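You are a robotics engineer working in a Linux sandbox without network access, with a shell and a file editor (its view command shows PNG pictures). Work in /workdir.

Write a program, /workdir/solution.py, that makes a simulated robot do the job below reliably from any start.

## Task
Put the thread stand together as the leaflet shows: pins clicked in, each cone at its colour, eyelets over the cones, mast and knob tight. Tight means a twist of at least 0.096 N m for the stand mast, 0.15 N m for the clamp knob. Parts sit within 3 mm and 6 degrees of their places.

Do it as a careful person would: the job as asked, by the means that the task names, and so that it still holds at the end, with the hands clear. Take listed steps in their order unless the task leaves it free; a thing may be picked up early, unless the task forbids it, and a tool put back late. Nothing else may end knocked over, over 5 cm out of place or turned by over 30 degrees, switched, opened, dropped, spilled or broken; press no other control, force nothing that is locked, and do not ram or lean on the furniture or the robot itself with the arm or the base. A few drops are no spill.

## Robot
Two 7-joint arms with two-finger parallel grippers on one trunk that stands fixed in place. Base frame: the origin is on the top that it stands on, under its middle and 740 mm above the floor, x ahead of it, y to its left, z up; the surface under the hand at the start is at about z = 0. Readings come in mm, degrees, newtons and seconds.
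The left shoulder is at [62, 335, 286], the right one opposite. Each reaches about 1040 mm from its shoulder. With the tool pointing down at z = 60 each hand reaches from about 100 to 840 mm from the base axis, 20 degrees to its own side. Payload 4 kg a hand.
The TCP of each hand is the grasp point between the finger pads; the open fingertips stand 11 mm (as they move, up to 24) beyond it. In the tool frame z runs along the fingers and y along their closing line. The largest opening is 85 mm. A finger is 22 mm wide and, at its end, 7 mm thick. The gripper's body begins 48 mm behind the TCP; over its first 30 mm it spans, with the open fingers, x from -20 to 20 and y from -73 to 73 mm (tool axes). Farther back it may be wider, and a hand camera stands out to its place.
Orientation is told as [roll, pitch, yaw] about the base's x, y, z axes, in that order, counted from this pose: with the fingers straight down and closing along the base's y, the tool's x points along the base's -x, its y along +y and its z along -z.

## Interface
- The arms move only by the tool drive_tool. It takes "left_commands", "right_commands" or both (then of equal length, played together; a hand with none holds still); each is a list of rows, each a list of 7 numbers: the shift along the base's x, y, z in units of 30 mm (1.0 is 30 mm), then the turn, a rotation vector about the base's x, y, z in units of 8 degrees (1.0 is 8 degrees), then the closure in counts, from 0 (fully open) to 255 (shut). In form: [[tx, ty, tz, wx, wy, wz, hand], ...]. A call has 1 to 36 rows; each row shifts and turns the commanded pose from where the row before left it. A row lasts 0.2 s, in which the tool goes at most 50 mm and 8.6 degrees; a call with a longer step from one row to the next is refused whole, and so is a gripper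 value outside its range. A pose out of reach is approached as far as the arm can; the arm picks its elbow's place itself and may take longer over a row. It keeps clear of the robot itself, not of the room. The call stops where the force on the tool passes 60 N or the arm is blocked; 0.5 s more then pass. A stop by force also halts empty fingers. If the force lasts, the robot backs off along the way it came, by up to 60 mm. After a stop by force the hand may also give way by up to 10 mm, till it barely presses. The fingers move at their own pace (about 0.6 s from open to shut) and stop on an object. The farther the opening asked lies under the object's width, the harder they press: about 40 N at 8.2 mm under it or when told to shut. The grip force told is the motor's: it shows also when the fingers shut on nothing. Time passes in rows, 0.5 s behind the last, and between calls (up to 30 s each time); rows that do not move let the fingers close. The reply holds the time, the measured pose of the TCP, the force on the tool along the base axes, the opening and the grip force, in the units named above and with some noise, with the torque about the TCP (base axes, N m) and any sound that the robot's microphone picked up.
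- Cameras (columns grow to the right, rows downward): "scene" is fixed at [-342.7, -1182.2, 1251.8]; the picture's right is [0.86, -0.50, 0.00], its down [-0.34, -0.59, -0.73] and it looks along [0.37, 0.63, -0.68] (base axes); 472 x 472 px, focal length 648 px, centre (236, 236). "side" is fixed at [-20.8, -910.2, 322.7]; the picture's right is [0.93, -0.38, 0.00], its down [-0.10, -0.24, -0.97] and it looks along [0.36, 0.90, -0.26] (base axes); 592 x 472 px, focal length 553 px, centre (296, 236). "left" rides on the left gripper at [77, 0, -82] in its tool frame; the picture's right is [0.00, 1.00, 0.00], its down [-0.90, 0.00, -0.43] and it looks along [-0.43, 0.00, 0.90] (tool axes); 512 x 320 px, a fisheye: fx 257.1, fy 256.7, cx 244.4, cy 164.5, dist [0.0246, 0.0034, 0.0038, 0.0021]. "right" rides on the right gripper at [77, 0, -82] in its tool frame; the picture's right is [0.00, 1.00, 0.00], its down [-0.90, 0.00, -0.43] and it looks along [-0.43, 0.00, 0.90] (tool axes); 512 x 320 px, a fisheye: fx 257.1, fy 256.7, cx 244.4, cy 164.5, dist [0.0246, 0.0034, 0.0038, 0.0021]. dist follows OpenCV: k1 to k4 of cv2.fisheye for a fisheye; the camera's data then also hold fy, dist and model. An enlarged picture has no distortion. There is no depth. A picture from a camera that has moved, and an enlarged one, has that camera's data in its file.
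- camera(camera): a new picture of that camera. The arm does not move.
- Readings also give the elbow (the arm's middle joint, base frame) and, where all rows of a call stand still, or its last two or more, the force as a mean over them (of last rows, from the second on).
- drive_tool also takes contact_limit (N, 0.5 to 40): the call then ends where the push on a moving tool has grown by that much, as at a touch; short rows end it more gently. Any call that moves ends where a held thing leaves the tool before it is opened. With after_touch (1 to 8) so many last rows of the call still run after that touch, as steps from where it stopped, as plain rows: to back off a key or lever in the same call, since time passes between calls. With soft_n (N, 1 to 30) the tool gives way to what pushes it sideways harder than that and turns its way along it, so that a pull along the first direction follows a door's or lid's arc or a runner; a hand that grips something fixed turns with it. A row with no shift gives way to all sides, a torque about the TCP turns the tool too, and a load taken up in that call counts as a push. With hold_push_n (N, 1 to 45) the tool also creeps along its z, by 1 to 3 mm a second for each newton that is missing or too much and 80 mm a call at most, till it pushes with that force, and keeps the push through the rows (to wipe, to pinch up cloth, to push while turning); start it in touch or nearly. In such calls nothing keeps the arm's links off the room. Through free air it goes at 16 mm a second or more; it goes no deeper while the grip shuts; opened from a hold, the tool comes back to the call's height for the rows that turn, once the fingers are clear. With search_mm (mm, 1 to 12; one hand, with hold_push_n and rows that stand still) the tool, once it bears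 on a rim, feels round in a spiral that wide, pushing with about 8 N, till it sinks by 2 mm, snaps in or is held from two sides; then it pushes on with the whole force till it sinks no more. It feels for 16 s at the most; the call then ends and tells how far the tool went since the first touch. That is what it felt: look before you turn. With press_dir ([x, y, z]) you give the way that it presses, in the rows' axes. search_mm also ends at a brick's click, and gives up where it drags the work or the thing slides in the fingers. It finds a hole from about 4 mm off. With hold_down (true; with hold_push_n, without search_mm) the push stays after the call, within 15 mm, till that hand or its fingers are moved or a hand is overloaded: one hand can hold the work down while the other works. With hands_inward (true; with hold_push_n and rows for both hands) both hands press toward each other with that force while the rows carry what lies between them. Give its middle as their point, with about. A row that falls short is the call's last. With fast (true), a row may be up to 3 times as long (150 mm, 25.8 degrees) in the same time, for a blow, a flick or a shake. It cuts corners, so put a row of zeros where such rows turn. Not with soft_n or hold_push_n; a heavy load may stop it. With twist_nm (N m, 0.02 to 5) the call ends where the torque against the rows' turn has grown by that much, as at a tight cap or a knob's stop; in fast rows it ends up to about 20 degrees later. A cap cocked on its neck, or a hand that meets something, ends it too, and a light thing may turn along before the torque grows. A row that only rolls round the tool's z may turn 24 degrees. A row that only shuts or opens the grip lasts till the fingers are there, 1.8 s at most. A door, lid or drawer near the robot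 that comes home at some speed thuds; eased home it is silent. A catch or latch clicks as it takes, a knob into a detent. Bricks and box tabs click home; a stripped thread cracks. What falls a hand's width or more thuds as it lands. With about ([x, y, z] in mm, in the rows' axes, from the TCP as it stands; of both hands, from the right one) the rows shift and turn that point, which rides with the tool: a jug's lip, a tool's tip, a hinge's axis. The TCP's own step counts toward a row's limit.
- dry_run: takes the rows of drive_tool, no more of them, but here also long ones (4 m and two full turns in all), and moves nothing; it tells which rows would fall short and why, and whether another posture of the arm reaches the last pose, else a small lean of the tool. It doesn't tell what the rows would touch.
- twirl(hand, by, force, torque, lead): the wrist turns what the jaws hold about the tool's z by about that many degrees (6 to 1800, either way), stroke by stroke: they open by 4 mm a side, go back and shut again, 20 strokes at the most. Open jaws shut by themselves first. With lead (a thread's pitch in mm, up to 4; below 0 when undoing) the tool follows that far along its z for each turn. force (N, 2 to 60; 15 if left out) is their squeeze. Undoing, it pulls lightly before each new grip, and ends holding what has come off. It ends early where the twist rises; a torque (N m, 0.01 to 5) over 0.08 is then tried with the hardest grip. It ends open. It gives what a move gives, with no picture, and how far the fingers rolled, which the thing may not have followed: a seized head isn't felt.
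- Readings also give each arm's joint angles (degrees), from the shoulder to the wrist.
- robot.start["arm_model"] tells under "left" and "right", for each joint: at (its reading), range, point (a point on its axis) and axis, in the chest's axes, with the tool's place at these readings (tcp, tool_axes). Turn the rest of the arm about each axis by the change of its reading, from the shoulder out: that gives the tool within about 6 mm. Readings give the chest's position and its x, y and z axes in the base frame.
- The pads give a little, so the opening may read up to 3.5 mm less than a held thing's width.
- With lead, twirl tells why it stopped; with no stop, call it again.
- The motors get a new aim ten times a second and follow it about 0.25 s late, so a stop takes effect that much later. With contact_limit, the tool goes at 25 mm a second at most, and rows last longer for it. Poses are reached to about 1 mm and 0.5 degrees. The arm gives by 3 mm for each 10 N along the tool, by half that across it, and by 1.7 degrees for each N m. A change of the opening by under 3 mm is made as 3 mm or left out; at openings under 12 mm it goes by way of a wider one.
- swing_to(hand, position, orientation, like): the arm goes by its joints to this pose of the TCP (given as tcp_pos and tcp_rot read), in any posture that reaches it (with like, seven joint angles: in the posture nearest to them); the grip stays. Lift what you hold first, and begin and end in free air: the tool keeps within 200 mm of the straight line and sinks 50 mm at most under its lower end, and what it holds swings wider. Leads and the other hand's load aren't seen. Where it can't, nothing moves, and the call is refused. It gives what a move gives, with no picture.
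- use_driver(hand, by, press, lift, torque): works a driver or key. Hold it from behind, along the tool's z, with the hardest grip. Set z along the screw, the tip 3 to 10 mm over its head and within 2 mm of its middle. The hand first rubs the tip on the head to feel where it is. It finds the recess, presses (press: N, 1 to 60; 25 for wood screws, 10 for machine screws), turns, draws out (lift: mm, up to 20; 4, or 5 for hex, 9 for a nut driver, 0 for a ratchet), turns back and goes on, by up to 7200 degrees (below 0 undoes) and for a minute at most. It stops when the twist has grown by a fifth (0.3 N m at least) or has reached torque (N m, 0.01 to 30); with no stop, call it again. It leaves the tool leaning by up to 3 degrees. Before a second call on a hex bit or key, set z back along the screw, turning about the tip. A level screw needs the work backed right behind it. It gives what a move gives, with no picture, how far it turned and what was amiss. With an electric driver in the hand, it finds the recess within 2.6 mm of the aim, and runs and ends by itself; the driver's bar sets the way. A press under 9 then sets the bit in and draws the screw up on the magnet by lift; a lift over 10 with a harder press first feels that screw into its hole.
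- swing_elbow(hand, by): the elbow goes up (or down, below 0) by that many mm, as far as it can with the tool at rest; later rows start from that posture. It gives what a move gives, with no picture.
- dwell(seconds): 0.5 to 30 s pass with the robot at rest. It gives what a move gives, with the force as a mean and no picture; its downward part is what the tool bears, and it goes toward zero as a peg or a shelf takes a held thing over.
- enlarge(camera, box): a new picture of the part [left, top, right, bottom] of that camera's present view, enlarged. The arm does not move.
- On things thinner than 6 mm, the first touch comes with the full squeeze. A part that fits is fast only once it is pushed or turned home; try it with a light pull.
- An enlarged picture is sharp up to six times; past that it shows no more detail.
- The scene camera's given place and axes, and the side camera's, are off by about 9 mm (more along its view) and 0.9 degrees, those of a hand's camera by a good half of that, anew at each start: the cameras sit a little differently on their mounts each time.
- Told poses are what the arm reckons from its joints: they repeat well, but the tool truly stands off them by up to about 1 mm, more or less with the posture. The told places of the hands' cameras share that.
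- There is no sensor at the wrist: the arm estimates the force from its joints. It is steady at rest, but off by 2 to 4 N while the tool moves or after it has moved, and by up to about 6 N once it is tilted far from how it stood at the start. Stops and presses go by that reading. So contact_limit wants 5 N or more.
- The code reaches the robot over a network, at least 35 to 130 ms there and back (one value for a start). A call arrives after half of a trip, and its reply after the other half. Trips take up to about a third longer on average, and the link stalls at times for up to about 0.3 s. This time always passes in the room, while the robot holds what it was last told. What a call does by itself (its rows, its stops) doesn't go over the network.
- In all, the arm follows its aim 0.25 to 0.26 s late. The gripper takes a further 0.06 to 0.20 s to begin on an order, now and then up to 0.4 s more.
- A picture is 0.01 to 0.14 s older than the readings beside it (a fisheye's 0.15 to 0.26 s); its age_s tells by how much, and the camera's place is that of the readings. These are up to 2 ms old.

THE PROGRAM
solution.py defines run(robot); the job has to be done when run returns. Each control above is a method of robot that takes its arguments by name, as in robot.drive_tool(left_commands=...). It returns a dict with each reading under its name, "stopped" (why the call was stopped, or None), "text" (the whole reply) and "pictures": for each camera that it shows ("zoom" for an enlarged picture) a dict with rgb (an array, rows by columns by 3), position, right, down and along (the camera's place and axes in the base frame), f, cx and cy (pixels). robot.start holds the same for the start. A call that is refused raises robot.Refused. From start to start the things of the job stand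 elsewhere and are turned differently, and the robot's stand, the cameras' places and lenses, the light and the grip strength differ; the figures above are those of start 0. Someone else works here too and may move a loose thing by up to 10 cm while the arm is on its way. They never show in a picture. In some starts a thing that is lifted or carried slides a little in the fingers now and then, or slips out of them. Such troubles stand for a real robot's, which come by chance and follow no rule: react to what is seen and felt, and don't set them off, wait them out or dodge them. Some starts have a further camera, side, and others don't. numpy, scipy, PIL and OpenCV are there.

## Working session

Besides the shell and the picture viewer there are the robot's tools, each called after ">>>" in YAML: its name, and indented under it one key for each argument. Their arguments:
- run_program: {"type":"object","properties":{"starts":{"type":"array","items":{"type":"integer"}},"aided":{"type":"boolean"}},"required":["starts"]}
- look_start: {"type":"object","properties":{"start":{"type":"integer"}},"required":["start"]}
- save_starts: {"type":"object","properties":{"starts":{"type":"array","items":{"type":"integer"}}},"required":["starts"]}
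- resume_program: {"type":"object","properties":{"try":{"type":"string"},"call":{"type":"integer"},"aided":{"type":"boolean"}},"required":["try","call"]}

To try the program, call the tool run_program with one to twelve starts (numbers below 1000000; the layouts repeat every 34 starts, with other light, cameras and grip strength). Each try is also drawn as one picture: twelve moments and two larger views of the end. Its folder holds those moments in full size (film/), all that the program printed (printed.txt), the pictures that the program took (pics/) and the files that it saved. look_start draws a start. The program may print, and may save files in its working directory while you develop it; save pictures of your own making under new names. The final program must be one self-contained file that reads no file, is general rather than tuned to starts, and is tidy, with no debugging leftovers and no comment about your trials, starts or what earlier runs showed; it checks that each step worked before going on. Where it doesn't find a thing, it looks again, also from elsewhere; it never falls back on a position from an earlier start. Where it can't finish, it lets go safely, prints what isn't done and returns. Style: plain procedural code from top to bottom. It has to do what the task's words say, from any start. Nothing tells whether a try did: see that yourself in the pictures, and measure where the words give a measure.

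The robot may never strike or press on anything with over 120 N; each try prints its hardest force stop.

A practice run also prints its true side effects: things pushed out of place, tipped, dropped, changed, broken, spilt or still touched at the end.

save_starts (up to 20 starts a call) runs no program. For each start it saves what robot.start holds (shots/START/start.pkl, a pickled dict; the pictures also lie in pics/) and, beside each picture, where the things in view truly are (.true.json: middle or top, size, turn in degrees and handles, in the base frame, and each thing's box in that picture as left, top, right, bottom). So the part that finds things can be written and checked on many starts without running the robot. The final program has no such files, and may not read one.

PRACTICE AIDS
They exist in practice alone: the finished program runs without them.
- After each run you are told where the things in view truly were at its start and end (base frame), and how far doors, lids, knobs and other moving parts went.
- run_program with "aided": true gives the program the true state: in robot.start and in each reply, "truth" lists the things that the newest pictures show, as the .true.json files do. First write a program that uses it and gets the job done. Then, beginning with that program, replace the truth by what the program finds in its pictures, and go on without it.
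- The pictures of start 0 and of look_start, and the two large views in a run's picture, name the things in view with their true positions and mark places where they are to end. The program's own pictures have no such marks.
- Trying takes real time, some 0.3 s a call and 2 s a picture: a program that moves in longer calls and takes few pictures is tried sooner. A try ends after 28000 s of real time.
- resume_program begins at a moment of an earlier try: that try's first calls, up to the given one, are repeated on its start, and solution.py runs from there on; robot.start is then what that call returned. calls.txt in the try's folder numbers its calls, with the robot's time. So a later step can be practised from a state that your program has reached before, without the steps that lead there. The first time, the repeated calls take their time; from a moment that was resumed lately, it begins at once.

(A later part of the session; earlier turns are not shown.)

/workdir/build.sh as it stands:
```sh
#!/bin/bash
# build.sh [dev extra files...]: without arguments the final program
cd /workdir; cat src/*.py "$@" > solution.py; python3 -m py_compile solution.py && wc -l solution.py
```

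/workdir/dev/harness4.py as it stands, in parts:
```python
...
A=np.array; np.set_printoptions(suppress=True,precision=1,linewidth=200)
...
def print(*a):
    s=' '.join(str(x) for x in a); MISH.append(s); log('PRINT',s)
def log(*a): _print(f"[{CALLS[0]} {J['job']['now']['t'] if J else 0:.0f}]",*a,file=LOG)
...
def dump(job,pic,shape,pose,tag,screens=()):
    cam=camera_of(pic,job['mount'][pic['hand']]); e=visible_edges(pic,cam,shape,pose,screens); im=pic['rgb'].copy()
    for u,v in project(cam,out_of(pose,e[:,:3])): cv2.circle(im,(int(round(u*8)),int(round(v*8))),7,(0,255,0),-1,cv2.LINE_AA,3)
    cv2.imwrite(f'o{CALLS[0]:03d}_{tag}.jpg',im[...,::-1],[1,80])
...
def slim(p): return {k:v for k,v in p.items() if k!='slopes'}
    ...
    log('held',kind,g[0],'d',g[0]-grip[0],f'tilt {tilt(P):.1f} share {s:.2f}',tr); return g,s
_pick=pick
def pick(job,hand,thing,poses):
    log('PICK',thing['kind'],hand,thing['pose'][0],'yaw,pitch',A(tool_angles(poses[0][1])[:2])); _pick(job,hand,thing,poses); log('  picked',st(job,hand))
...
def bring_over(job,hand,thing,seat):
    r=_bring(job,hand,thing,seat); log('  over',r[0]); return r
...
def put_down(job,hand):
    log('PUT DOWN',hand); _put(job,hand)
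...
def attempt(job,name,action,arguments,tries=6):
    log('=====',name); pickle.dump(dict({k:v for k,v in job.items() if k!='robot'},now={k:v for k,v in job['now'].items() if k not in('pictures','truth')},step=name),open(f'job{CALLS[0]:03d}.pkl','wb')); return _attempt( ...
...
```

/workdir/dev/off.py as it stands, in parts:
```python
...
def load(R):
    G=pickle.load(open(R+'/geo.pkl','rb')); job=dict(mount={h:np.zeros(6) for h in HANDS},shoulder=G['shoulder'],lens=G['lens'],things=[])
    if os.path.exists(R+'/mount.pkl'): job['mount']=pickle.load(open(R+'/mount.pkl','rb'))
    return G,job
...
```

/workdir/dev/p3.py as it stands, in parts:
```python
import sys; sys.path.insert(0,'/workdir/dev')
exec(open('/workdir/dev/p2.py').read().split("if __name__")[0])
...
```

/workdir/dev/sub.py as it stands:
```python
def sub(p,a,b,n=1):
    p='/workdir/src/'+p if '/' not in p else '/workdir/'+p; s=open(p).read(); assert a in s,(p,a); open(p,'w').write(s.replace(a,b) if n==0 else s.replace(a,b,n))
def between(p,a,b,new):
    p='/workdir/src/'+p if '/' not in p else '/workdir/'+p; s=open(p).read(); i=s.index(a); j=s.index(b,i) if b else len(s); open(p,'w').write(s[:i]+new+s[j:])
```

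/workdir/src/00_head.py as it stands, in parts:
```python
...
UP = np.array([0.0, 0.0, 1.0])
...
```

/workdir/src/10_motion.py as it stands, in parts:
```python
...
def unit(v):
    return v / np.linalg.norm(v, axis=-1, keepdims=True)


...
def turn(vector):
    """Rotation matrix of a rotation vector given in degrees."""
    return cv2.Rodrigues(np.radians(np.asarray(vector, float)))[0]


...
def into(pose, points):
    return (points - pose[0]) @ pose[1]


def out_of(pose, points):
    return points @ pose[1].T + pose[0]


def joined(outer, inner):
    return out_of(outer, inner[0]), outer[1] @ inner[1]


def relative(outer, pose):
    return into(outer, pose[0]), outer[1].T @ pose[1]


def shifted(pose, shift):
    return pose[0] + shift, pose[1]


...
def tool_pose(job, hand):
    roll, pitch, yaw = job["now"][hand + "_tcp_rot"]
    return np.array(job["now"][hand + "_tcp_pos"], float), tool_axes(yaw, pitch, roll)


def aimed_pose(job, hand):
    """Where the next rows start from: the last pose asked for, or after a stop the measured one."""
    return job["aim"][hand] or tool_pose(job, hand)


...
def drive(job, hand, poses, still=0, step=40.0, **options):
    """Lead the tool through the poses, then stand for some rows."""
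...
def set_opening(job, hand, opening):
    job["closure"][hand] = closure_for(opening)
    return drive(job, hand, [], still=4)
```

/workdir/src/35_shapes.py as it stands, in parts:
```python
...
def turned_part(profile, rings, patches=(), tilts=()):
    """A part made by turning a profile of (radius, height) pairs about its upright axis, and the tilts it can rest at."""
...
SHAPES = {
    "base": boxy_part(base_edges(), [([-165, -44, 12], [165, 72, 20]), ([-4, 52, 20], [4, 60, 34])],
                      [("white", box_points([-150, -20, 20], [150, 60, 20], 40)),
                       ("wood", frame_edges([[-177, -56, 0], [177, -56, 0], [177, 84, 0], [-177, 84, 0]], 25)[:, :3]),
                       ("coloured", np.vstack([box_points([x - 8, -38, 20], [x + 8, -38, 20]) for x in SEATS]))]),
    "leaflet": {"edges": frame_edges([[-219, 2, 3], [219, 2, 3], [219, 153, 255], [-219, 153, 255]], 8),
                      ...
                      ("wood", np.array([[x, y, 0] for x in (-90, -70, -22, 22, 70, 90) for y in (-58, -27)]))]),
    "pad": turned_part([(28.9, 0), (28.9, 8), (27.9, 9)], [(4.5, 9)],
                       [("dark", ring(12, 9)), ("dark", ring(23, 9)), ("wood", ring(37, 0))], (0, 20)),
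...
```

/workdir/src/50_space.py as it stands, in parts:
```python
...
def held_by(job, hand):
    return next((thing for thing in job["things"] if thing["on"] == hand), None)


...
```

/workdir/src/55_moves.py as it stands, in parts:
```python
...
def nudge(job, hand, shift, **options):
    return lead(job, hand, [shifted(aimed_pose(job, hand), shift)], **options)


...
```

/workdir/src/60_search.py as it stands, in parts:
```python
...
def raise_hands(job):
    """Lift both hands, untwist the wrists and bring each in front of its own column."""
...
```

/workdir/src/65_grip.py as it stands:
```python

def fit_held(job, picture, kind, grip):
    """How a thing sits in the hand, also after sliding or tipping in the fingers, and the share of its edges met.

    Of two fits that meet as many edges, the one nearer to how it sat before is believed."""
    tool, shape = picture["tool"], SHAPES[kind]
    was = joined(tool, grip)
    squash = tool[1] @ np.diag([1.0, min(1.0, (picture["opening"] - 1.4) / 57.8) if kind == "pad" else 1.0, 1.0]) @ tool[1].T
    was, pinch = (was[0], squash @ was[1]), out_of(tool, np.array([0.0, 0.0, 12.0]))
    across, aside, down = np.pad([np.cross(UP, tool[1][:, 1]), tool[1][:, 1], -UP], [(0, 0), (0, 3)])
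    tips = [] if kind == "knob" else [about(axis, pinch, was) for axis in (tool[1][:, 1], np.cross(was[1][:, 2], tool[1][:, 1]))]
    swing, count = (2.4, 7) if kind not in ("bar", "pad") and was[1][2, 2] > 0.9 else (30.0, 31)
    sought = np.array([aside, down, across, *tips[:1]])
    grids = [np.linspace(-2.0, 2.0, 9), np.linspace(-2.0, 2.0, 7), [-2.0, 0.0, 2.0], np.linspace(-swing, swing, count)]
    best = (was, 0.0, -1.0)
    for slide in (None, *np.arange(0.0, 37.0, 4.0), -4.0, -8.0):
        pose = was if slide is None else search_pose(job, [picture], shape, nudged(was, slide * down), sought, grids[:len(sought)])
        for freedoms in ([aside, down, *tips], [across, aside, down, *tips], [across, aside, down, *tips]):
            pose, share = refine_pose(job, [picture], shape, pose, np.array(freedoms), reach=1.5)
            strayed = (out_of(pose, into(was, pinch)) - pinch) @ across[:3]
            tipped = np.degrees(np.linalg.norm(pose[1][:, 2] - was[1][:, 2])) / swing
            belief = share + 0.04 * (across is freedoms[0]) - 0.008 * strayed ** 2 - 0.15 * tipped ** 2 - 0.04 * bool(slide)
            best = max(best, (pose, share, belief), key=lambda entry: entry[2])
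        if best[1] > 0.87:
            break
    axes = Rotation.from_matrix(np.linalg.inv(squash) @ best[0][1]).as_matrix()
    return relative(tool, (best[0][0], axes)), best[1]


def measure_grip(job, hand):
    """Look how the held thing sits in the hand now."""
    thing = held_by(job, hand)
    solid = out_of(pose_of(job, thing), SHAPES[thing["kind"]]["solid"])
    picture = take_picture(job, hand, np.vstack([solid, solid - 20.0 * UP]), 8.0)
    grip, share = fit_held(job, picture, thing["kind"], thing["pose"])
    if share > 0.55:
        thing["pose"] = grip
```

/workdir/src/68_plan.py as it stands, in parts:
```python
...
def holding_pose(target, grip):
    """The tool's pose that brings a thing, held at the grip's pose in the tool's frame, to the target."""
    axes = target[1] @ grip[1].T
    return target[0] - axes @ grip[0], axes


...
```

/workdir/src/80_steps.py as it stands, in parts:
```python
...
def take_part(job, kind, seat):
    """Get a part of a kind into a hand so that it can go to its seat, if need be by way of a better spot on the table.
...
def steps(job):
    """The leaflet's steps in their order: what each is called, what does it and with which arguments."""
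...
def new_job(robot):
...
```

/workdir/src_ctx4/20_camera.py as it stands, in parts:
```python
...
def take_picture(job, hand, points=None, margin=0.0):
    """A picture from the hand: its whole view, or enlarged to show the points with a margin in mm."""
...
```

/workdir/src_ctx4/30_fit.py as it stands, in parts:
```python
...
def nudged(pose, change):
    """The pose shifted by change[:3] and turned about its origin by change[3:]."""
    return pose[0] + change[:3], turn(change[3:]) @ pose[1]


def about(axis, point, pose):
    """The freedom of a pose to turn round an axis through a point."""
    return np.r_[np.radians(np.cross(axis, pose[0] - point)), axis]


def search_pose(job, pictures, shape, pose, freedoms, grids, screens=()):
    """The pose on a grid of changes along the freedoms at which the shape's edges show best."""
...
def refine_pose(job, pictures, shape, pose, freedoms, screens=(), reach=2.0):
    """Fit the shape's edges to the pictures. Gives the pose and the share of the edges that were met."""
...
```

```bash
cd /workdir && sed -n '/^def thread_on/,/^def let_go/p' src_ctx4/70_handle.py; grep -n "def stack" -A22 src_ctx4/80_steps.py; for r in 026_start1 026_start6 026_start10 026_start30; do echo == $r; W=170 dev/L $r | grep -E "PRINT|=====.*pad|picked|held pad" | sed -n '/pad at/,$p' | head -22; done
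```

```text
def thread_on(job, hand, thing, over, depth):
    """Lower the held thing till it has entered by some depth. Where it meets a rim, try gently a little to the side."""
    for aside in np.vstack([np.zeros(3), ring(1.5, 0, 6), ring(3.0, 0, 8)]):
        start = shifted(over, aside)
        lead(job, hand, [start], step=10.0, still=1)
        settle(job, hand, start, thing["pose"][0])
        nudge(job, hand, -(HOVER + depth) * UP, step=1.0, still=1, contact_limit=5.0)
        if pose_of(job, thing)[0][2] < grip_of(thing)["entry"] - 3.0:
            return
        nudge(job, hand, (start[0][2] - aimed_pose(job, hand)[0][2]) * UP)
    raise Mishap(f"the {thing['kind']} does not go on")


def let_go(job, hand, thing, seat):
39:def stack_part(job, kind, seat):
40-    hand, thing, release = fetch(job, kind, seat)
41-    lead(job, hand, [release], step=5.0, still=1, contact_limit=6.0)
42-    let_go(job, hand, thing, seat)
43-
44-
45-def screw_tight(job, hand, lead_mm, torque):
46-    """Turn what the hand holds till it is tight. The fingers end open."""
47-    for _ in range(6):
48-        reply = call(job, "twirl", hand=hand, by=900, force=20, torque=torque, lead=lead_mm)
49-        job["aim"][hand], job["closure"][hand] = None, closure_for(reply[hand + "_opening"])
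50-        if reply["stopped"]:
51-            return "torque" in reply["stopped"]
52-    return False
53-
54-
55-def screw_mast(job, seat):
56-    hand, mast, _ = fetch(job, "mast", seat)
57-    nudge(job, hand, -6.0 * UP, step=1.0, contact_limit=6.0)
58-    mast.update(on="stand", pose=upright(*seat))
59-    tight = screw_tight(job, hand, 1.25, 0.15)
60-    let_go(job, hand, mast, seat)
61-    if not tight:
== 026_start1
[184 342] ===== the pad at the red mark
[201 383] PRINT the pad at the red mark: the pad slipped out of the left hand
[219 436] PRINT the pad at the red mark: the pad slipped out of the left hand
[246 501] held pad [0.5 0.1 20.5] d [1.1 0.1 -1.4] tilt 1.0 share 0.86 true off [-1.2 1.7 1. ] tilt 0
[246 501] picked l [222.2 -210.7 117.1] [0. 0.1 105.1] F[-1.2 0.3 0.4] op 53.2/1.6 q[59, 47, -26, 75, 22, 61, -13]
[247 508] PRINT the pad at the red mark: the pad slipped out of the left hand
[311 658] PRINT the pad at the red mark: the fingers did not get round the pad
[335 720] PRINT the pad at the red mark: the pad slipped out of the left hand
[364 796] held pad [-2.3 0.1 22.1] d [-2.1 0.1 0.7] tilt 1.1 share 1.00 true off [0.7 -0.3 -0.1] tilt 0
[364 796] picked l [74.9 -198.9 116.6] [-0.3 0.1 -135.3] F[-0.2 1.7 -0.9] op 52.8/2.7 q[80, 41, -13, 84, 10, 56, -141]
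[367 802] held pad [-2.3 0. 22.2] d [-0. -0.1 0. ] tilt 0.8 share 0.99 true off [-1. 1.9 -1. ] tilt 0
[377 815] held pad [-3.1 -0.1 20.5] d [-0.7 -0.1 -1.7] tilt 22.6 share 0.98 true off [-1.5 1.2 -0.5] tilt 22
[379 817] PRINT the pad at the red mark: the left hand did not get there: it fell short
[382 822] held pad [-2.8 0.2 20.2] d [0.3 0.2 -0.3] tilt 0.2 share 0.96 true off [-2.3 0.5 0.2] tilt 2
[384 824] held pad [-2.8 0.1 20.3] d [-0.1 -0. 0.1] tilt 0.0 share 0.97 true off [-1.6 0.1 -0.7] tilt 1
[389 841] PRINT not done: the pad at the red mark, the pad at the green mark, the pad at the yellow mark, the pad at the blue mark, the insert at the red mark, the insert
== 026_start6
[232 442] ===== the pad at the red mark
[243 469] held pad [0. 0. 23.] d [0. 0. 0.7] tilt 0.9 share 0.98 true off [0.5 0.4 0.1] tilt 0
[243 469] picked r [352.9 -414.9 117.6] [0. 0. 165.] F[0.3 -1.4 2. ] op 53.2/1.8 q[-13, 17, 3, 128, -1, 34, 3]
[247 478] held pad [0. 0. 23.] d [0. -0. 0.] tilt 0.8 share 0.98 true off [-0.1 0.6 0.1] tilt 1
[253 486] held pad [0.1 -0. 23. ] d [0. -0. -0.1] tilt 0.0 share 0.96 true off [-0.5 0.1 0.2] tilt 0
[258 495] ===== the pad at the green mark
[274 532] held pad [-1.4 0.7 22.6] d [-1.7 0.7 0.3] tilt 0.0 share 0.96 true off [-0.3 0.4 -0.7] tilt 0
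[274 532] picked l [231.7 -206.6 117.2] [-0.1 -0.3 105.5] F[0. -1.5 2. ] op 53.2/2.2 q[48, 54, -49, 74, 41, 69, -25]
[277 536] held pad [-1.3 0.7 22.6] d [0.1 -0. -0. ] tilt 0.0 share 0.95 true off [-0.1 0.6 -0.4] tilt 1
[284 544] held pad [-1.6 0.7 21.9] d [-0.3 0.1 -0.7] tilt 4.8 share 0.95 true off [-0.7 0.1 -0.1] tilt 5
[291 553] held pad [-0.9 0.8 17.3] d [0.6 0.1 -4.6] tilt 1.1 share 0.95 true off [-1.1 0.6 0.5] tilt 1
[299 562] held pad [-1.1 0.8 17.5] d [-0.2 -0. 0.2] tilt 1.1 share 0.95 true off [-0.5 0.2 -0.2] tilt 1
[304 571] ===== the pad at the yellow mark
[311 591] PRINT the pad at the yellow mark: the pad is not where it was
[334 648] held pad [-1.4 0.7 23.5] d [-1.4 0.7 1.2] tilt 0.2 share 0.98 true off [-0.3 0.7 -0.2] tilt 0
[334 648] picked l [293.8 -246.5 116.9] [0. 0.2 105.2] F[-0.6 -2. -1. ] op 53.2/2.3 q[60, 53, -18, 60, 15, 68, -2]
[337 652] held pad [-1.4 0.7 23.5] d [-0. 0. 0.] tilt 0.9 share 0.99 true off [-0.1 0.7 -0.4] tilt 0
[347 664] held pad [-3. 0.3 21.6] d [-1.6 -0.4 -1.9] tilt 16.0 share 0.82 true off [-0.5 0.5 -1.1] tilt 16
[353 673] held pad [-2.5 0.8 20.1] d [0.5 0.5 -1.5] tilt 4.0 share 0.92 true off [-1.2 0.3 -0.1] tilt 4
[361 682] held pad [-2.7 0.8 19. ] d [-0.2 -0. -1. ] tilt 13.0 share 0.99 true off [-1.5 1.1 -0.2] tilt 13
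[366 692] ===== the pad at the blue mark
[379 716] held pad [0.3 0.7 26.5] d [-2.9 0.7 1.9] tilt 0.5 share 0.94 true off [-0. -1.2 -1.2] tilt 0
== 026_start10
[192 348] ===== the pad at the red mark
[210 391] held pad [1.3 1.2 22.7] d [0.8 1.2 0.5] tilt 0.0 share 0.95 true off [1. 1.6 0.8] tilt 0
[210 391] picked l [183.3 -335.9 117.2] [0. 0. 135.] F[0.3 1.4 -1.5] op 53.2/2.0 q[77, 61, -7, 39, 6, 78, -37]
[213 395] held pad [1.2 1.2 22.7] d [-0. 0. -0.] tilt 0.3 share 0.95 true off [1.8 1.2 0.7] tilt 0
[223 408] held pad [1.2 1.3 21.6] d [0. 0.1 -1.2] tilt 1.7 share 0.97 true off [2.2 1.8 0.8] tilt 2
[231 417] held pad [1.1 1.3 21.2] d [-0.1 -0.1 -0.4] tilt 1.2 share 0.96 true off [1.8 1.5 -0.4] tilt 1
[236 423] held pad [1.5 1.2 20. ] d [0.3 -0.1 -1.2] tilt 5.6 share 0.93 true off [2.5 0.7 0.6] tilt 6
[244 432] held pad [1.5 1.2 18.7] d [0.1 -0. -1.3] tilt 1.8 share 0.85 true off [1.9 1.3 0.7] tilt 2
[252 443] held pad [0.6 1.2 18.1] d [-0.9 0. -0.6] tilt 9.5 share 0.85 true off [2.5 0.5 -0.6] tilt 10
[257 450] held pad [-0.3 1.2 16.9] d [-0.9 0. -1.2] tilt 0.9 share 0.85 true off [2.8 1.2 -1.4] tilt 1
[265 462] held pad [-0.8 1. 15. ] d [-0.5 -0.2 -1.9] tilt 9.5 share 0.85 true off [3.3 1. -0.6] tilt 9
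[273 473] held pad [-1.6 1.1 13.7] d [-0.8 0.1 -1.3] tilt 2.5 share 0.82 true off [2.8 0.7 -0.7] tilt 2
[277 479] held pad [-2.2 1.1 11.7] d [-0.6 -0.1 -2. ] tilt 2.7 share 0.88 true off [3.1 1.4 -0.9] tilt 3
[285 489] held pad [-2.4 1.8 6.9] d [-0.2 0.7 -4.8] tilt 19.2 share 0.83 true off [1.6 0.4 -0.3] tilt 20
[291 499] held pad [9.5 3.5 20.3] d [11.9 1.7 13.4] tilt 13.9 share 0.47 true off [-12.6 -2.1 -15.7] tilt 37
[296 510] PRINT the pad at the red mark: the pad is not to be seen at its seat
[346 629] held pad [0.4 -0.4 21.9] d [0.4 -0.4 0.5] tilt 0.0 share 0.91 true off [0.8 0.8 0.4] tilt 0
[346 629] picked r [303.4 -461.3 116.7] [0. 0.2 150.2] F[-0.5 -1.3 -2. ] op 53.2/2.7 q[-13, 15, 18, 133, -8, 32, 8]
[349 635] held pad [0.4 -0.4 21.9] d [0. -0. -0.1] tilt 0.0 share 0.95 true off [0.8 0.8 0.5] tilt 0
[359 649] held pad [0.3 -0.4 21.9] d [-0. -0. 0.] tilt 0.0 share 0.96 true off [1. 0.6 -0.2] tilt 0
[364 656] PRINT the pad at the red mark: the pad is not to be seen at its seat
[411 772] held pad [7.6 -0.5 25.8] d [-0.2 -0.5 1.8] tilt 0.0 share 0.98 true off [1.5 0.2 -1.7] tilt 0
== 026_start30
[191 346] ===== the pad at the red mark
[201 366] held pad [-0.1 -1. 23. ] d [0. -1. 0.6] tilt 0.0 share 0.89 true off [-0.5 0.3 0.1] tilt 0
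[201 366] picked r [300.9 -620.1 117.1] [-0.1 -0.1 149.8] F[-1.3 0.6 -1.5] op 52.4/2.3 q[-34, 25, 21, 116, -14, 41, 34]
[204 373] held pad [-0.1 -1. 22.9] d [0.1 0. -0.1] tilt 0.0 share 0.88 true off [0.1 0.7 0.4] tilt 0
[211 382] held pad [-0.1 -1. 22.9] d [-0.1 -0. 0. ] tilt 0.0 share 0.86 true off [-0.2 0.4 0.5] tilt 0
[216 392] ===== the pad at the green mark
[233 420] held pad [0.7 -1. 22.7] d [0.6 -1. 0.7] tilt 0.0 share 0.84 true off [0.5 0.8 -0.3] tilt 0
[233 420] picked r [373.2 -374.1 117.4] [0.2 -0.1 -179.9] F[0. -1.8 -2.3] op 52.8/1.6 q[-2, 18, 7, 126, -3, 35, 12]
[236 426] held pad [0.8 -1. 22.6] d [0.1 -0. -0.1] tilt 0.0 share 0.92 true off [-0.3 0.5 0.5] tilt 0
[242 434] held pad [0.8 -1. 22.6] d [-0. 0. 0.] tilt 0.0 share 0.91 true off [-0.1 0.1 0.1] tilt 0
[247 443] ===== the pad at the yellow mark
[261 467] held pad [1.1 -1. 22.2] d [0.7 -1. 0.4] tilt 0.0 share 0.88 true off [-0.3 0.2 0.7] tilt 0
[261 467] picked r [323.2 -463.7 117.1] [-0.2 0. 150.2] F[1.1 -1.2 -2.3] op 51.6/2.8 q[-14, 16, 15, 130, -8, 33, 6]
[264 471] held pad [1.1 -0.9 22.2] d [-0. 0.1 -0. ] tilt 0.0 share 0.88 true off [-0.8 0.6 0. ] tilt 0
[274 484] held pad [1.1 -0.9 22.2] d [-0. 0. 0.] tilt 0.3 share 0.88 true off [-0.5 0.3 0.4] tilt 0
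[279 493] ===== the pad at the blue mark
[294 526] held pad [3.2 0. 21.8] d [2.9 0. 0.4] tilt 1.1 share 0.86 true off [1.1 -1.1 0.4] tilt 0
[294 526] picked l [219. -239.5 116.7] [0. -0.2 134.9] F[-2.4 -1.2 -0.2] op 52.0/2.1 q[74, 47, 0, 69, 0, 63, -28]
[297 530] held pad [3.1 0.1 21.9] d [-0.1 0. 0.1] tilt 1.2 share 0.85 true off [-0.2 -1.1 0.1] tilt 0
[306 542] held pad [3.1 0.1 21.3] d [0. -0. -0.6] tilt 2.0 share 0.84 true off [0.7 -1. 0.9] tilt 2
[313 552] held pad [3.2 0. 21. ] d [0.1 -0. -0.2] tilt 0.4 share 0.86 true off [0.4 -1.4 0.7] tilt 0
[321 563] held pad [2.7 0.1 20.9] d [-0.5 0. -0.1] tilt 0.6 share 0.86 true off [0.7 -1.9 -0.5] tilt 1
```

```bash
cd /workdir
cat > tmp/e.py <<'E'
import sys; sys.path.insert(0,'/workdir/dev')
from sub import *
sub('35_shapes.py','turned_part([(28.9, 0), (28.9, 8), (27.9, 9)], [(4.5, 9)],','turned_part([(28, 0), (29, 1), (29, 8), (28, 9)], [(4.5, 9), (29, 8)],')
sub('30_fit.py','''    """The pose shifted by change[:3] and turned about its origin by change[3:]."""
    return pose[0] + change[:3], turn(change[3:]) @ pose[1]''','''    """The pose shifted by change[:3], turned about its origin by change[3:6] and stretched along its y by change[6:] per cent."""
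    return pose[0] + change[:3], turn(change[3:6]) @ pose[1] * [1.0, 1.0 + change[6:].sum() / 100.0, 1.0]''')
between('65_grip.py','def fit_held','def measure_grip','''def fit_held(job, picture, kind, grip):
    """How a thing sits in the hand, also after sliding or tipping in the fingers, and the share of its edges met.

    Of two fits that meet as many edges, the one nearer to how it sat before is believed."""
    tool, shape = picture["tool"], SHAPES[kind]
    was, pinch = joined(tool, grip), out_of(tool, np.array([0.0, 0.0, 12.0]))
    across, aside, down = np.pad([np.cross(UP, tool[1][:, 1]), tool[1][:, 1], -UP], [(0, 0), (0, 3)])
    tips = [] if kind == "knob" else [about(axis, pinch, was) for axis in (tool[1][:, 1], np.cross(was[1][:, 2], tool[1][:, 1]))]
    swing, count = (2.4, 7) if kind != "bar" and was[1][2, 2] > 0.9 else (30.0, 31)
    sought = np.array([aside, down, across, *tips[:1]])
    grids = [np.linspace(-2.0, 2.0, 9), np.linspace(-2.0, 2.0, 7), [-2.0, 0.0, 2.0], np.linspace(-swing, swing, count)]
    best = (was, 0.0, -1.0)
    for slide in (None, *np.arange(0.0, 37.0, 4.0), -4.0, -8.0):
        pose = was if slide is None else search_pose(job, [picture], shape, nudged(was, slide * down), sought, grids[:len(sought)])
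        for freedoms in ([aside, down, *tips], [across, aside, down, *tips], [across, aside, down, *tips]):
            pose, share = refine_pose(job, [picture], shape, pose, np.array(freedoms), reach=1.5)
            strayed = (out_of(pose, into(was, pinch)) - pinch) @ across[:3]
            tipped = np.degrees(np.linalg.norm(pose[1][:, 2] - was[1][:, 2])) / swing
            belief = share + 0.04 * (across is freedoms[0]) - 0.008 * strayed ** 2 - 0.15 * tipped ** 2 - 0.04 * bool(slide)
            best = max(best, (pose, share, belief), key=lambda entry: entry[2])
        if best[1] > 0.87:
            break
    return relative(tool, best[0]), best[1]


def fit_held_pad(job, picture, grip):
    """The same for a felt pad, which the fingers squash and which tips easily between them."""
    tool, shape = picture["tool"], SHAPES["pad"]
    middle, closing = out_of(joined(tool, grip), 4.5 * UP), tool[1][:, 1]
    normal = unit(np.cross(np.cross(closing, (tool[1] @ grip[1])[:, 2]), closing))
    axes = np.stack([np.cross(closing, normal), closing * (picture["opening"] + 0.3) / 58.0, normal], axis=1)
    grids = [np.linspace(-2.0, 2.0, 7), np.linspace(-4.0, 4.0, 11), np.linspace(-6.0, 6.0, 13), np.linspace(-6.0, 6.0, 5)]
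    best = (None, 0.0, -1.0)
    for tipped in (None, 0.0, 14.0, -14.0, 28.0, -28.0, 42.0, -42.0):
        tipping = turn((tipped or 0.0) * closing)
        pose = (middle - 4.5 * tipping @ normal, tipping @ axes)
        freedoms = np.array([*np.pad([closing, np.cross(UP, closing), UP], [(0, 0), (0, 3)]), about(closing, middle, pose)])
        if tipped is not None:
            pose = search_pose(job, [picture], shape, pose, freedoms, grids)
        freedoms = np.pad(freedoms, [(0, 1), (0, 1)]) + np.diag([0, 0, 0, 0, 1.0], 2)[:5]
        for reach in (1.5, 1.0):
            pose, share = refine_pose(job, [picture], shape, pose, freedoms, reach=reach)
        best = max(best, (pose, share, share - 0.001 * abs(tipped or 0.0)), key=lambda entry: entry[2])
        if best[1] > 0.9:
            break
    return relative(tool, (best[0][0], unit(best[0][1].T).T)), best[1]


''')
sub('65_grip.py','''    grip, share = fit_held(job, picture, thing["kind"], thing["pose"])
''','''    grip, share = fit_held_pad(job, picture, thing["pose"]) if thing["kind"] == "pad" else fit_held(job, picture, thing["kind"], thing["pose"])
''')
E
python3 tmp/e.py
cat > dev/p4.py <<'E'
import sys; sys.path.insert(0,'/workdir/dev')
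from off import *
for R in sorted(f for a in sys.argv[1:] for f in glob.glob('/workdir/runs/'+a)):
    L=open(R+'/log.txt').read().split('\n')
    for i,l in enumerate(L):
        if 'held pad' in l:
            c=int(l[1:].split()[0]); d=pickle.load(open(f'{R}/held{c:03d}.pkl','rb')); job=dict(mount=d['mount']); p=d['pic']
            t0=time.time(); g,s=fit_held_pad(job,p,d['grip']); P=joined(p['tool'],g); tl=math.degrees(math.asin(P[1][:,2]@unit(np.cross(p['tool'][1][:,1],UP))))
            print(R[-12:],c,p['hand'][0],'op',p['opening'],'new',g[0],f'tilt {tl:.1f} sh {s:.2f} t {time.time()-t0:.1f} | old',l.split('held pad')[1].split('d [')[0],l.split('] tilt')[1][:17],l.split('tilt')[-1])
E
python3 dev/p4.py 028_start30 028_start10 | cut -c1-170 | head -70
```

```text
/028_start10 165 r op 54.8 new [ 0.29 -0.44 23.32] tilt -0.2 sh 1.00 t 0.2 | old  [ 3.1 -0.2 20.1]   0.5 share 0.81 t  1
/028_start10 169 r op 54.8 new [ 0.31 -0.43 23.28] tilt -1.4 sh 1.00 t 0.0 | old  [ 3.4 -0.2 19.7]   0.0 share 0.79 t  1
/028_start30 164 l op 54.0 new [ 2.63  0.21 25.11] tilt -0.0 sh 0.98 t 0.2 | old  [ 2.   0.3 25.7]   1.2 share 0.69 t  0
/028_start30 168 l op 53.6 new [ 2.57  0.18 25.23] tilt 0.8 sh 0.98 t 0.0 | old  [ 5.6  0.1 21.7]   2.6 share 0.80 t  1
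/028_start30 178 l op 54.0 new [ 5.44  0.46 19.27] tilt 30.8 sh 0.67 t 0.9 | old  [ 7.7  0.1 16.6]   30.9 share 0.78   31
/028_start30 180 l op 54.0 new [10.82 -1.67 11.82] tilt 47.0 sh 0.77 t 0.8 | old  [ 7.6  0.1 15.5]   46.4 share 0.88   46
/028_start30 184 l op 54.0 new [ 6.08 -0.26 18.96] tilt 3.7 sh 0.80 t 0.9 | old  [ 7.6 -0.2 15.7]   3.1 share 0.93 t  2
/028_start30 187 l op 54.0 new [ 6.1  -0.26 18.89] tilt 3.7 sh 0.82 t 0.8 | old  [ 7.4 -0.3 16. ]   2.7 share 0.96 t  2
/028_start30 219 l op 54.8 new [ 1.83  0.21 22.02] tilt -0.1 sh 0.98 t 0.1 | old  [ 1.6  0.2 22.1]   1.3 share 0.81 t  0
/028_start30 223 l op 54.8 new [ 1.86  0.2  21.98] tilt 0.6 sh 0.98 t 0.0 | old  [ 3.2  0.2 20.5]   1.0 share 0.79 t  1
/028_start30 233 l op 54.8 new [ 2.59  0.23 20.94] tilt 12.9 sh 0.90 t 0.8 | old  [ 4.7  0.3 18.6]   13.8 share 0.78   22
/028_start30 235 l op 54.8 new [ 3.02  0.16 20.54] tilt 23.2 sh 0.98 t 0.1 | old  [ 4.4  0.2 18.9]   23.6 share 0.78   23
/028_start30 239 l op 54.8 new [ 3.02  0.15 20.52] tilt -0.2 sh 0.96 t 0.0 | old  [ 4.4  0.2 18.9]   1.3 share 0.80 t  1
/028_start30 242 l op 54.8 new [ 3.06  0.15 20.48] tilt -0.7 sh 0.97 t 0.0 | old  [ 4.4  0.2 18.9]   0.8 share 0.79 t  1
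/028_start30 274 l op 54.8 new [ 2.43  0.21 22.15] tilt -0.1 sh 0.97 t 0.1 | old  [ 2.1  0.2 22.3]   1.4 share 0.81 t  0
/028_start30 278 l op 54.8 new [ 2.48  0.21 22.15] tilt 0.6 sh 0.98 t 0.0 | old  [ 3.7  0.3 20.8]   1.8 share 0.77 t  1
/028_start30 288 l op 54.8 new [ 3.5   0.21 20.76] tilt 24.5 sh 0.98 t 0.3 | old  [ 5.4  0.3 18.5]   25.0 share 0.78   26
/028_start30 290 l op 54.8 new [ 3.5   0.17 20.8 ] tilt 26.6 sh 0.99 t 0.0 | old  [ 3.6  0.3 20.4]   27.0 share 0.83   27
/028_start30 294 l op 54.8 new [ 3.79  0.12 20.5 ] tilt -0.6 sh 0.99 t 0.0 | old  [ 3.4  0.1 20.7]   1.1 share 0.83 t  1
/028_start30 297 l op 54.8 new [ 3.83  0.11 20.44] tilt -0.2 sh 0.99 t 0.0 | old  [ 3.4  0.2 20.7]   0.9 share 0.82 t  1
/028_start30 329 l op 54.8 new [ 2.19  0.19 21.7 ] tilt -0.1 sh 0.98 t 0.2 | old  [ 1.9  0.3 21.9]   1.1 share 0.81 t  0
/028_start30 333 l op 54.8 new [ 2.18  0.18 21.7 ] tilt 0.7 sh 0.97 t 0.0 | old  [ 3.5  0.2 20.2]   1.8 share 0.74 t  1
/028_start30 342 l op 54.8 new [ 2.33  0.22 21.54] tilt 0.6 sh 0.90 t 0.0 | old  [ 3.9  0.2 19.2]   3.4 share 0.74 t  1
/028_start30 344 l op 54.8 new [ 2.24  0.19 21.64] tilt 0.5 sh 0.97 t 0.0 | old  [ 3.9  0.2 19.8]   1.6 share 0.78 t  1
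/028_start30 351 l op 54.8 new [ 2.77 -1.91 15.34] tilt 45.2 sh 0.50 t 1.0 | old  [ 5.1 -0.1 19.1]   36.8 share 0.89   37
/028_start30 353 l op 54.8 new [ 1.69  0.81 23.21] tilt 36.7 sh 0.51 t 0.9 | old  [ 4.7  0.1 19.7]   37.2 share 0.87   37
/028_start30 357 l op 54.8 new [ 3.21  1.08 21.49] tilt -0.1 sh 0.44 t 0.7 | old  [ 5.  -0.1 19.3]   4.2 share 0.89 t  4
/028_start30 360 l op 54.8 new [ 4.62  0.45 19.83] tilt -0.1 sh 0.46 t 0.7 | old  [ 5.1 -0.1 19.1]   4.3 share 0.88 t  4
/028_start30 389 l op 54.8 new [ 2.39  0.14 22.19] tilt -0.1 sh 0.96 t 0.2 | old  [ 2.1  0.3 22.4]   1.3 share 0.76 t  0
/028_start30 393 l op 54.8 new [ 2.46  0.14 22.04] tilt 0.5 sh 0.99 t 0.0 | old  [ 4.3  0.2 19.9]   1.6 share 0.82 t  1
/028_start30 400 l op 54.8 new [ 3.38  0.46 16.68] tilt 42.4 sh 0.65 t 0.7 | old  [ 3.7 -0.4 39.3]   2.0 share 0.28 t  43
/028_start30 402 l op 54.8 new [ 6.62  0.39 12.8 ] tilt 43.8 sh 0.78 t 0.8 | old  [ 4.9  0.8 16. ]   22.8 share 0.34   43
/028_start30 405 l op 54.8 new [ 8.29  1.44 10.98] tilt 44.7 sh 0.79 t 0.7 | old  [ 5.5  1.1 37.4]   1.6 share 0.29 t  44
/028_start30 407 l op 54.8 new [ 6.06  0.47 13.4 ] tilt 44.4 sh 0.79 t 0.7 | old  [ 8.   2.2 11.3]   27.4 share 0.43   44
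/028_start30 414 l op 54.8 new [ 6.91 -0.05 12.4 ] tilt 44.8 sh 0.80 t 0.8 | old  [ 4.9  0.3 37.9]   2.8 share 0.28 t  44
/028_start30 416 l op 54.8 new [14.25  1.3   3.6 ] tilt 46.2 sh 0.66 t 0.7 | old  [ 6.4 -0.1 13. ]   29.9 share 0.46   44
/028_start30 420 l op 54.8 new [11.41  1.37  7.64] tilt 45.7 sh 0.76 t 0.7 | old  [ 4.5  0.4 18.1]   1.3 share 0.19 t  44
/028_start30 423 l op 54.8 new [10.88  0.    8.19] tilt 46.1 sh 0.80 t 0.7 | old  [ 6.8 -0.2 15.8]   36.5 share 0.44   44
/028_start30 455 l op 54.4 new [ 1.62  0.17 22.92] tilt -0.0 sh 0.96 t 0.1 | old  [ 1.2  0.3 23.2]   1.3 share 0.73 t  0
/028_start30 459 l op 54.4 new [ 1.6   0.16 23.  ] tilt 0.7 sh 0.98 t 0.0 | old  [ 3.4  0.3 21. ]   1.8 share 0.76 t  1
/028_start30 469 l op 54.8 new [ 4.07 -0.1  19.83] tilt 33.6 sh 0.79 t 0.7 | old  [ 5.1  0.2 18.5]   34.4 share 0.84   36
/028_start30 471 l op 54.4 new [ 3.86 -0.07 20.04] tilt 35.2 sh 0.79 t 0.7 | old  [ 4.5  0.3 19.1]   36.0 share 0.89   36
/028_start30 475 l op 54.4 new [ 4.74 -0.06 19.06] tilt -0.3 sh 0.79 t 0.7 | old  [ 4.7  0.2 18.9]   1.4 share 0.88 t  1
/028_start30 478 l op 54.4 new [ 4.81 -0.08 18.98] tilt -0.3 sh 0.79 t 0.7 | old  [ 4.7  0.2 18.9]   1.4 share 0.88 t  1
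/028_start30 505 l op 54.8 new [ 2.68  0.21 22.27] tilt -0.1 sh 0.98 t 0.1 | old  [ 2.3  0.3 22.5]   1.1 share 0.79 t  0
/028_start30 509 l op 54.8 new [ 2.66  0.19 22.31] tilt 0.6 sh 0.99 t 0.0 | old  [ 3.9  0.3 20.9]   1.1 share 0.77 t  1
/028_start30 515 l op 55.2 new [ 4.05  0.57 17.55] tilt 42.3 sh 0.62 t 0.7 | old  [ 5.1  0.2 17.3]   19.1 share 0.31   43
/028_start30 517 l op 54.8 new [ 3.21 -0.02 18.46] tilt 43.1 sh 0.63 t 0.8 | old  [ 4.8  1.1 42.3]   1.5 share 0.35 t  43
/028_start30 523 l op 55.2 new [ 5.13  0.28 16.12] tilt 49.7 sh 0.56 t 0.7 | old  [ 4.9  0.7 36.4]   12.3 share 0.28   48
/028_start30 525 l op 54.8 new [ 4.19 -0.76 15.67] tilt 47.0 sh 0.71 t 0.9 | old  [ 2.7  0.5 44.2]   5.0 share 0.33 t  49
/028_start30 528 l op 55.2 new [ 4.89  0.27 16.39] tilt 50.9 sh 0.60 t 0.8 | old  [ 6.7  0.3 32.8]   13.0 share 0.30   49
/028_start30 530 l op 54.8 new [ 3.6   0.87 16.29] tilt 48.1 sh 0.68 t 0.8 | old  [ 0.7  0.1 46.3]   10.6 share 0.31   50
/028_start30 533 l op 54.8 new [ 3.8   1.53 12.7 ] tilt 45.4 sh 0.63 t 0.7 | old  [ 4.1  0.3 37.4]   1.9 share 0.26 t  52
/028_start30 535 l op 54.8 new [ 4.6   2.06 11.82] tilt 45.4 sh 0.64 t 0.8 | old  [ 5.   1.5 33.5]   7.0 share 0.25 t  52
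/028_start30 538 l op 54.8 new [ 3.97  1.57 12.42] tilt 45.4 sh 0.68 t 0.8 | old  [ 7.  -0.1 26.7]   16.8 share 0.36   52
/028_start30 540 l op 54.8 new [ 5.8   1.28 10.52] tilt 45.3 sh 0.60 t 0.8 | old  [ 3.2  0.3 44.5]   2.8 share 0.30 t  52
/028_start30 543 l op 54.8 new [ 5.09  2.23 10.92] tilt 45.2 sh 0.66 t 0.8 | old  [ 7.2  0.7 28. ]   12.9 share 0.35   52
/028_start30 545 l op 54.8 new [ 5.63  2.59 10.35] tilt 45.2 sh 0.65 t 0.8 | old  [ 2.1  1.1 45.8]   3.8 share 0.30 t  52
/028_start30 548 l op 54.8 new [ 5.21  2.06 10.79] tilt 45.2 sh 0.63 t 0.7 | old  [ 8.2 -0.3 26.8]   13.8 share 0.34   52
/028_start30 550 l op 54.8 new [6.39 1.6  9.59] tilt 45.2 sh 0.66 t 0.8 | old  [ 5.6  0.5 31.2]   9.5 share 0.25 t  52
/028_start30 554 l op 54.8 new [ 6.27 -1.44  9.81] tilt 45.3 sh 0.65 t 0.8 | old  [ 3.7 -0.2 21.7]   2.5 share 0.19 t  52
/028_start30 557 l op 54.8 new [ 6.3  -1.41  9.77] tilt 45.4 sh 0.65 t 0.8 | old  [ 3.7 -0.2 21.6]   1.3 share 0.17 t  52
```

```bash
cd /workdir && cat > tmp/e.py <<'E'
import sys; sys.path.insert(0,'/workdir/dev')
from sub import *
sub('dev/harness4.py','_pick=pick\n','''def stilt(tool,g): return math.degrees(math.asin((tool[1]@g[1])[:,2]@unit(np.cross(tool[1][:,1],UP))))
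_hpad=fit_held_pad
def fit_held_pad(job,pic,grip):
    g,s=_hpad(job,pic,grip); P=joined(pic['tool'],g); dump(job,pic,SHAPES['pad'],(P[0],P[1]*[1,(pic['opening']+.3)/58,1]),'held')
    pickle.dump(dict(pic=slim(pic),mount=job['mount'],kind='pad',grip=grip),open(f'held{CALLS[0]:03d}.pkl','wb'))
    c=out_of(P,4.5*UP); tr=''; T=[t for t in J.get('truth',[]) if 'felt' in t['name']]; J['share']=s
    if T:
        t=min(T,key=lambda t:np.linalg.norm(t['centre']-c)); tr=f"true off {(t['centre']-c)@pic['tool'][1]} tilt {t['tilt']}"
    log('held pad',g[0],'d',g[0]-grip[0],f"tilt {stilt(pic['tool'],g):.1f} share {s:.2f} op {pic['opening']}",tr); return g,s
_pick=pick
''')
E
python3 tmp/e.py
cat > dev/x5.py <<'E'


ASK=[54.5]; AIR=[False]; PICKS=[0]
def rd(job,h,tag,r=None):
    r=r or job['now']; log('  G',tag,r[h+'_opening'],r[h+'_gripper_force'],(r['stopped'] or '')[:70])
_close=close_on; _hold=check_hold; _lead=lead
def lead(job,hand,poses,**o):
    t=held_by(job,hand)
    if not (t and t['kind']=='pad'): return _lead(job,hand,poses,**o)
    for k in range(4):
        r=drive(job,hand,poses if k==0 else poses[-1:],**o)
        if 'left the tool' not in (r['stopped'] or ''): break
        rd(job,hand,'LEFT')
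    return bool(r['stopped'])
def close_on(job,hand,thing):
    ok=_close(job,hand,thing)
    if ok and thing['kind']=='pad':
        k=PICKS[0]+int(abs(job['base']['pose'][0][1])); PICKS[0]+=1; ASK[0]=(54.5,53.0)[k%2]; AIR[0]=k//2%2==1; rd(job,hand,'firm')
        if AIR[0]:
            nudge(job,hand,14*UP,step=5.,still=3); g,_=fit_held_pad(job,take_picture(job,hand,out_of(thing['pose'],SHAPES['pad']['solid'])+10*UP,14),relative(tool_pose(job,hand),shifted(thing['pose'],14*UP)))
            r=set_opening(job,hand,ASK[0]); rd(job,hand,f'AIR {ASK[0]}',r)
            g2,_=fit_held_pad(job,take_picture(job,hand,out_of(thing['pose'],SHAPES['pad']['solid'])+10*UP,14),g); thing['pose']=joined(tool_pose(job,hand),g2)
        else:
            r=set_opening(job,hand,ASK[0]); rd(job,hand,f'TABLE {ASK[0]}',r)
    return ok
def sink(job,hand,pose,point,heights):
    out=[]
    for h in heights:
        miss=(out_of(tool_pose(job,hand),point)-out_of(pose,point))*[1,1,0]
        job['aim'][hand]=shifted(aimed_pose(job,hand),0.7*miss*(h>-1.5)*(job['aim'][hand] is not None))
        lead(job,hand,[shifted(pose,h*UP)],step=1.5,still=0)
        m=(out_of(tool_pose(job,hand),point)-out_of(pose,point)); out.append(m@tool_pose(job,hand)[1]*[1,1,-1])
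    return A(out)
def dev_run(robot):
    job=new_job(robot); raise_hands(job); attempt(job,'look',survey,[0],1); w=steps(job); attempt(job,*w[1],3)
    seat=A([-40.,0,20]); pad=None; t0=time.time()
    for off in ((0,0),(.5,0),(-.5,0),(0,.4),(0,-.4),(0,0),(1,0),(-1,0),(0,0),(0,.8),(0,-.8),(0,0),(.7,.3),(-.7,-.3),(0,0),(1.4,0),(-1.4,0),(0,0)):
        if time.time()-t0>1300: break
        try:
            if pad is None:
                pad=take_part(job,'pad',seat); hand=pad['on']
                if hand=='stand': pad['kind']='knob'; pad=None; continue
                entry=bring_over(job,hand,pad,seat); rd(job,hand,'over'); first=pad['pose']
            g0=pad['pose']; T=tool_pose(job,hand)[1]
            at=holding_pose(shifted(entry,T@A([*off,0.])*[1,1,0]),g0); lead(job,hand,[shifted(at,9*UP)],step=10.,still=1)
            M=sink(job,hand,at,g0[0],(7,5.5,4,3,2,1,0,-1,-3.5)); log('  miss x',M[:,0],'y',M[:,1],'z',M[:,2])
            def state():
                measure_grip(job,hand); g=pad['pose']; return f"d {g[0]-g0[0]} t {stilt(tool_pose(job,hand),g):.0f} s {J['share']:.2f}",np.linalg.norm(g[0]-g0[0])<2.5 and abs(stilt(tool_pose(job,hand),g))<10 and J['share']>.7
            a,ok=state(); b=''
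            if ok: lead(job,hand,[shifted(at,-12*UP)],step=1.5,still=2); b,ok=state()
            log('TRIAL',hand[0],job['now'][hand+'_opening'],off,'real',M[6,:2]+off,M[7,:2]+off,'OK' if ok else 'BAD',a,'|',b)
            lead(job,hand,[shifted(at,9*UP)],step=2.,still=3); c,ok=state()
            if job['now'][hand+'_gripper_force']<0.3 and J['share']<.6: log('LOST'); job['things'].remove(pad); pad=None; set_opening(job,hand,80); nudge(job,hand,60*UP); continue
            if not ok or abs(stilt(tool_pose(job,hand),pad['pose']))>3 or np.linalg.norm(pad['pose'][0]-first[0])>2.5:
                pad['pose']=first; nudge(job,hand,40*UP); mg=measure_grip; globals()['measure_grip']=lambda *a:None
                try: put_down(job,hand)
                finally: globals()['measure_grip']=mg
                pad=None
        except Mishap as m: print(m); pad=None
E
./build.sh dev/harness4.py dev/x5.py
```

```text
1894 solution.py
```

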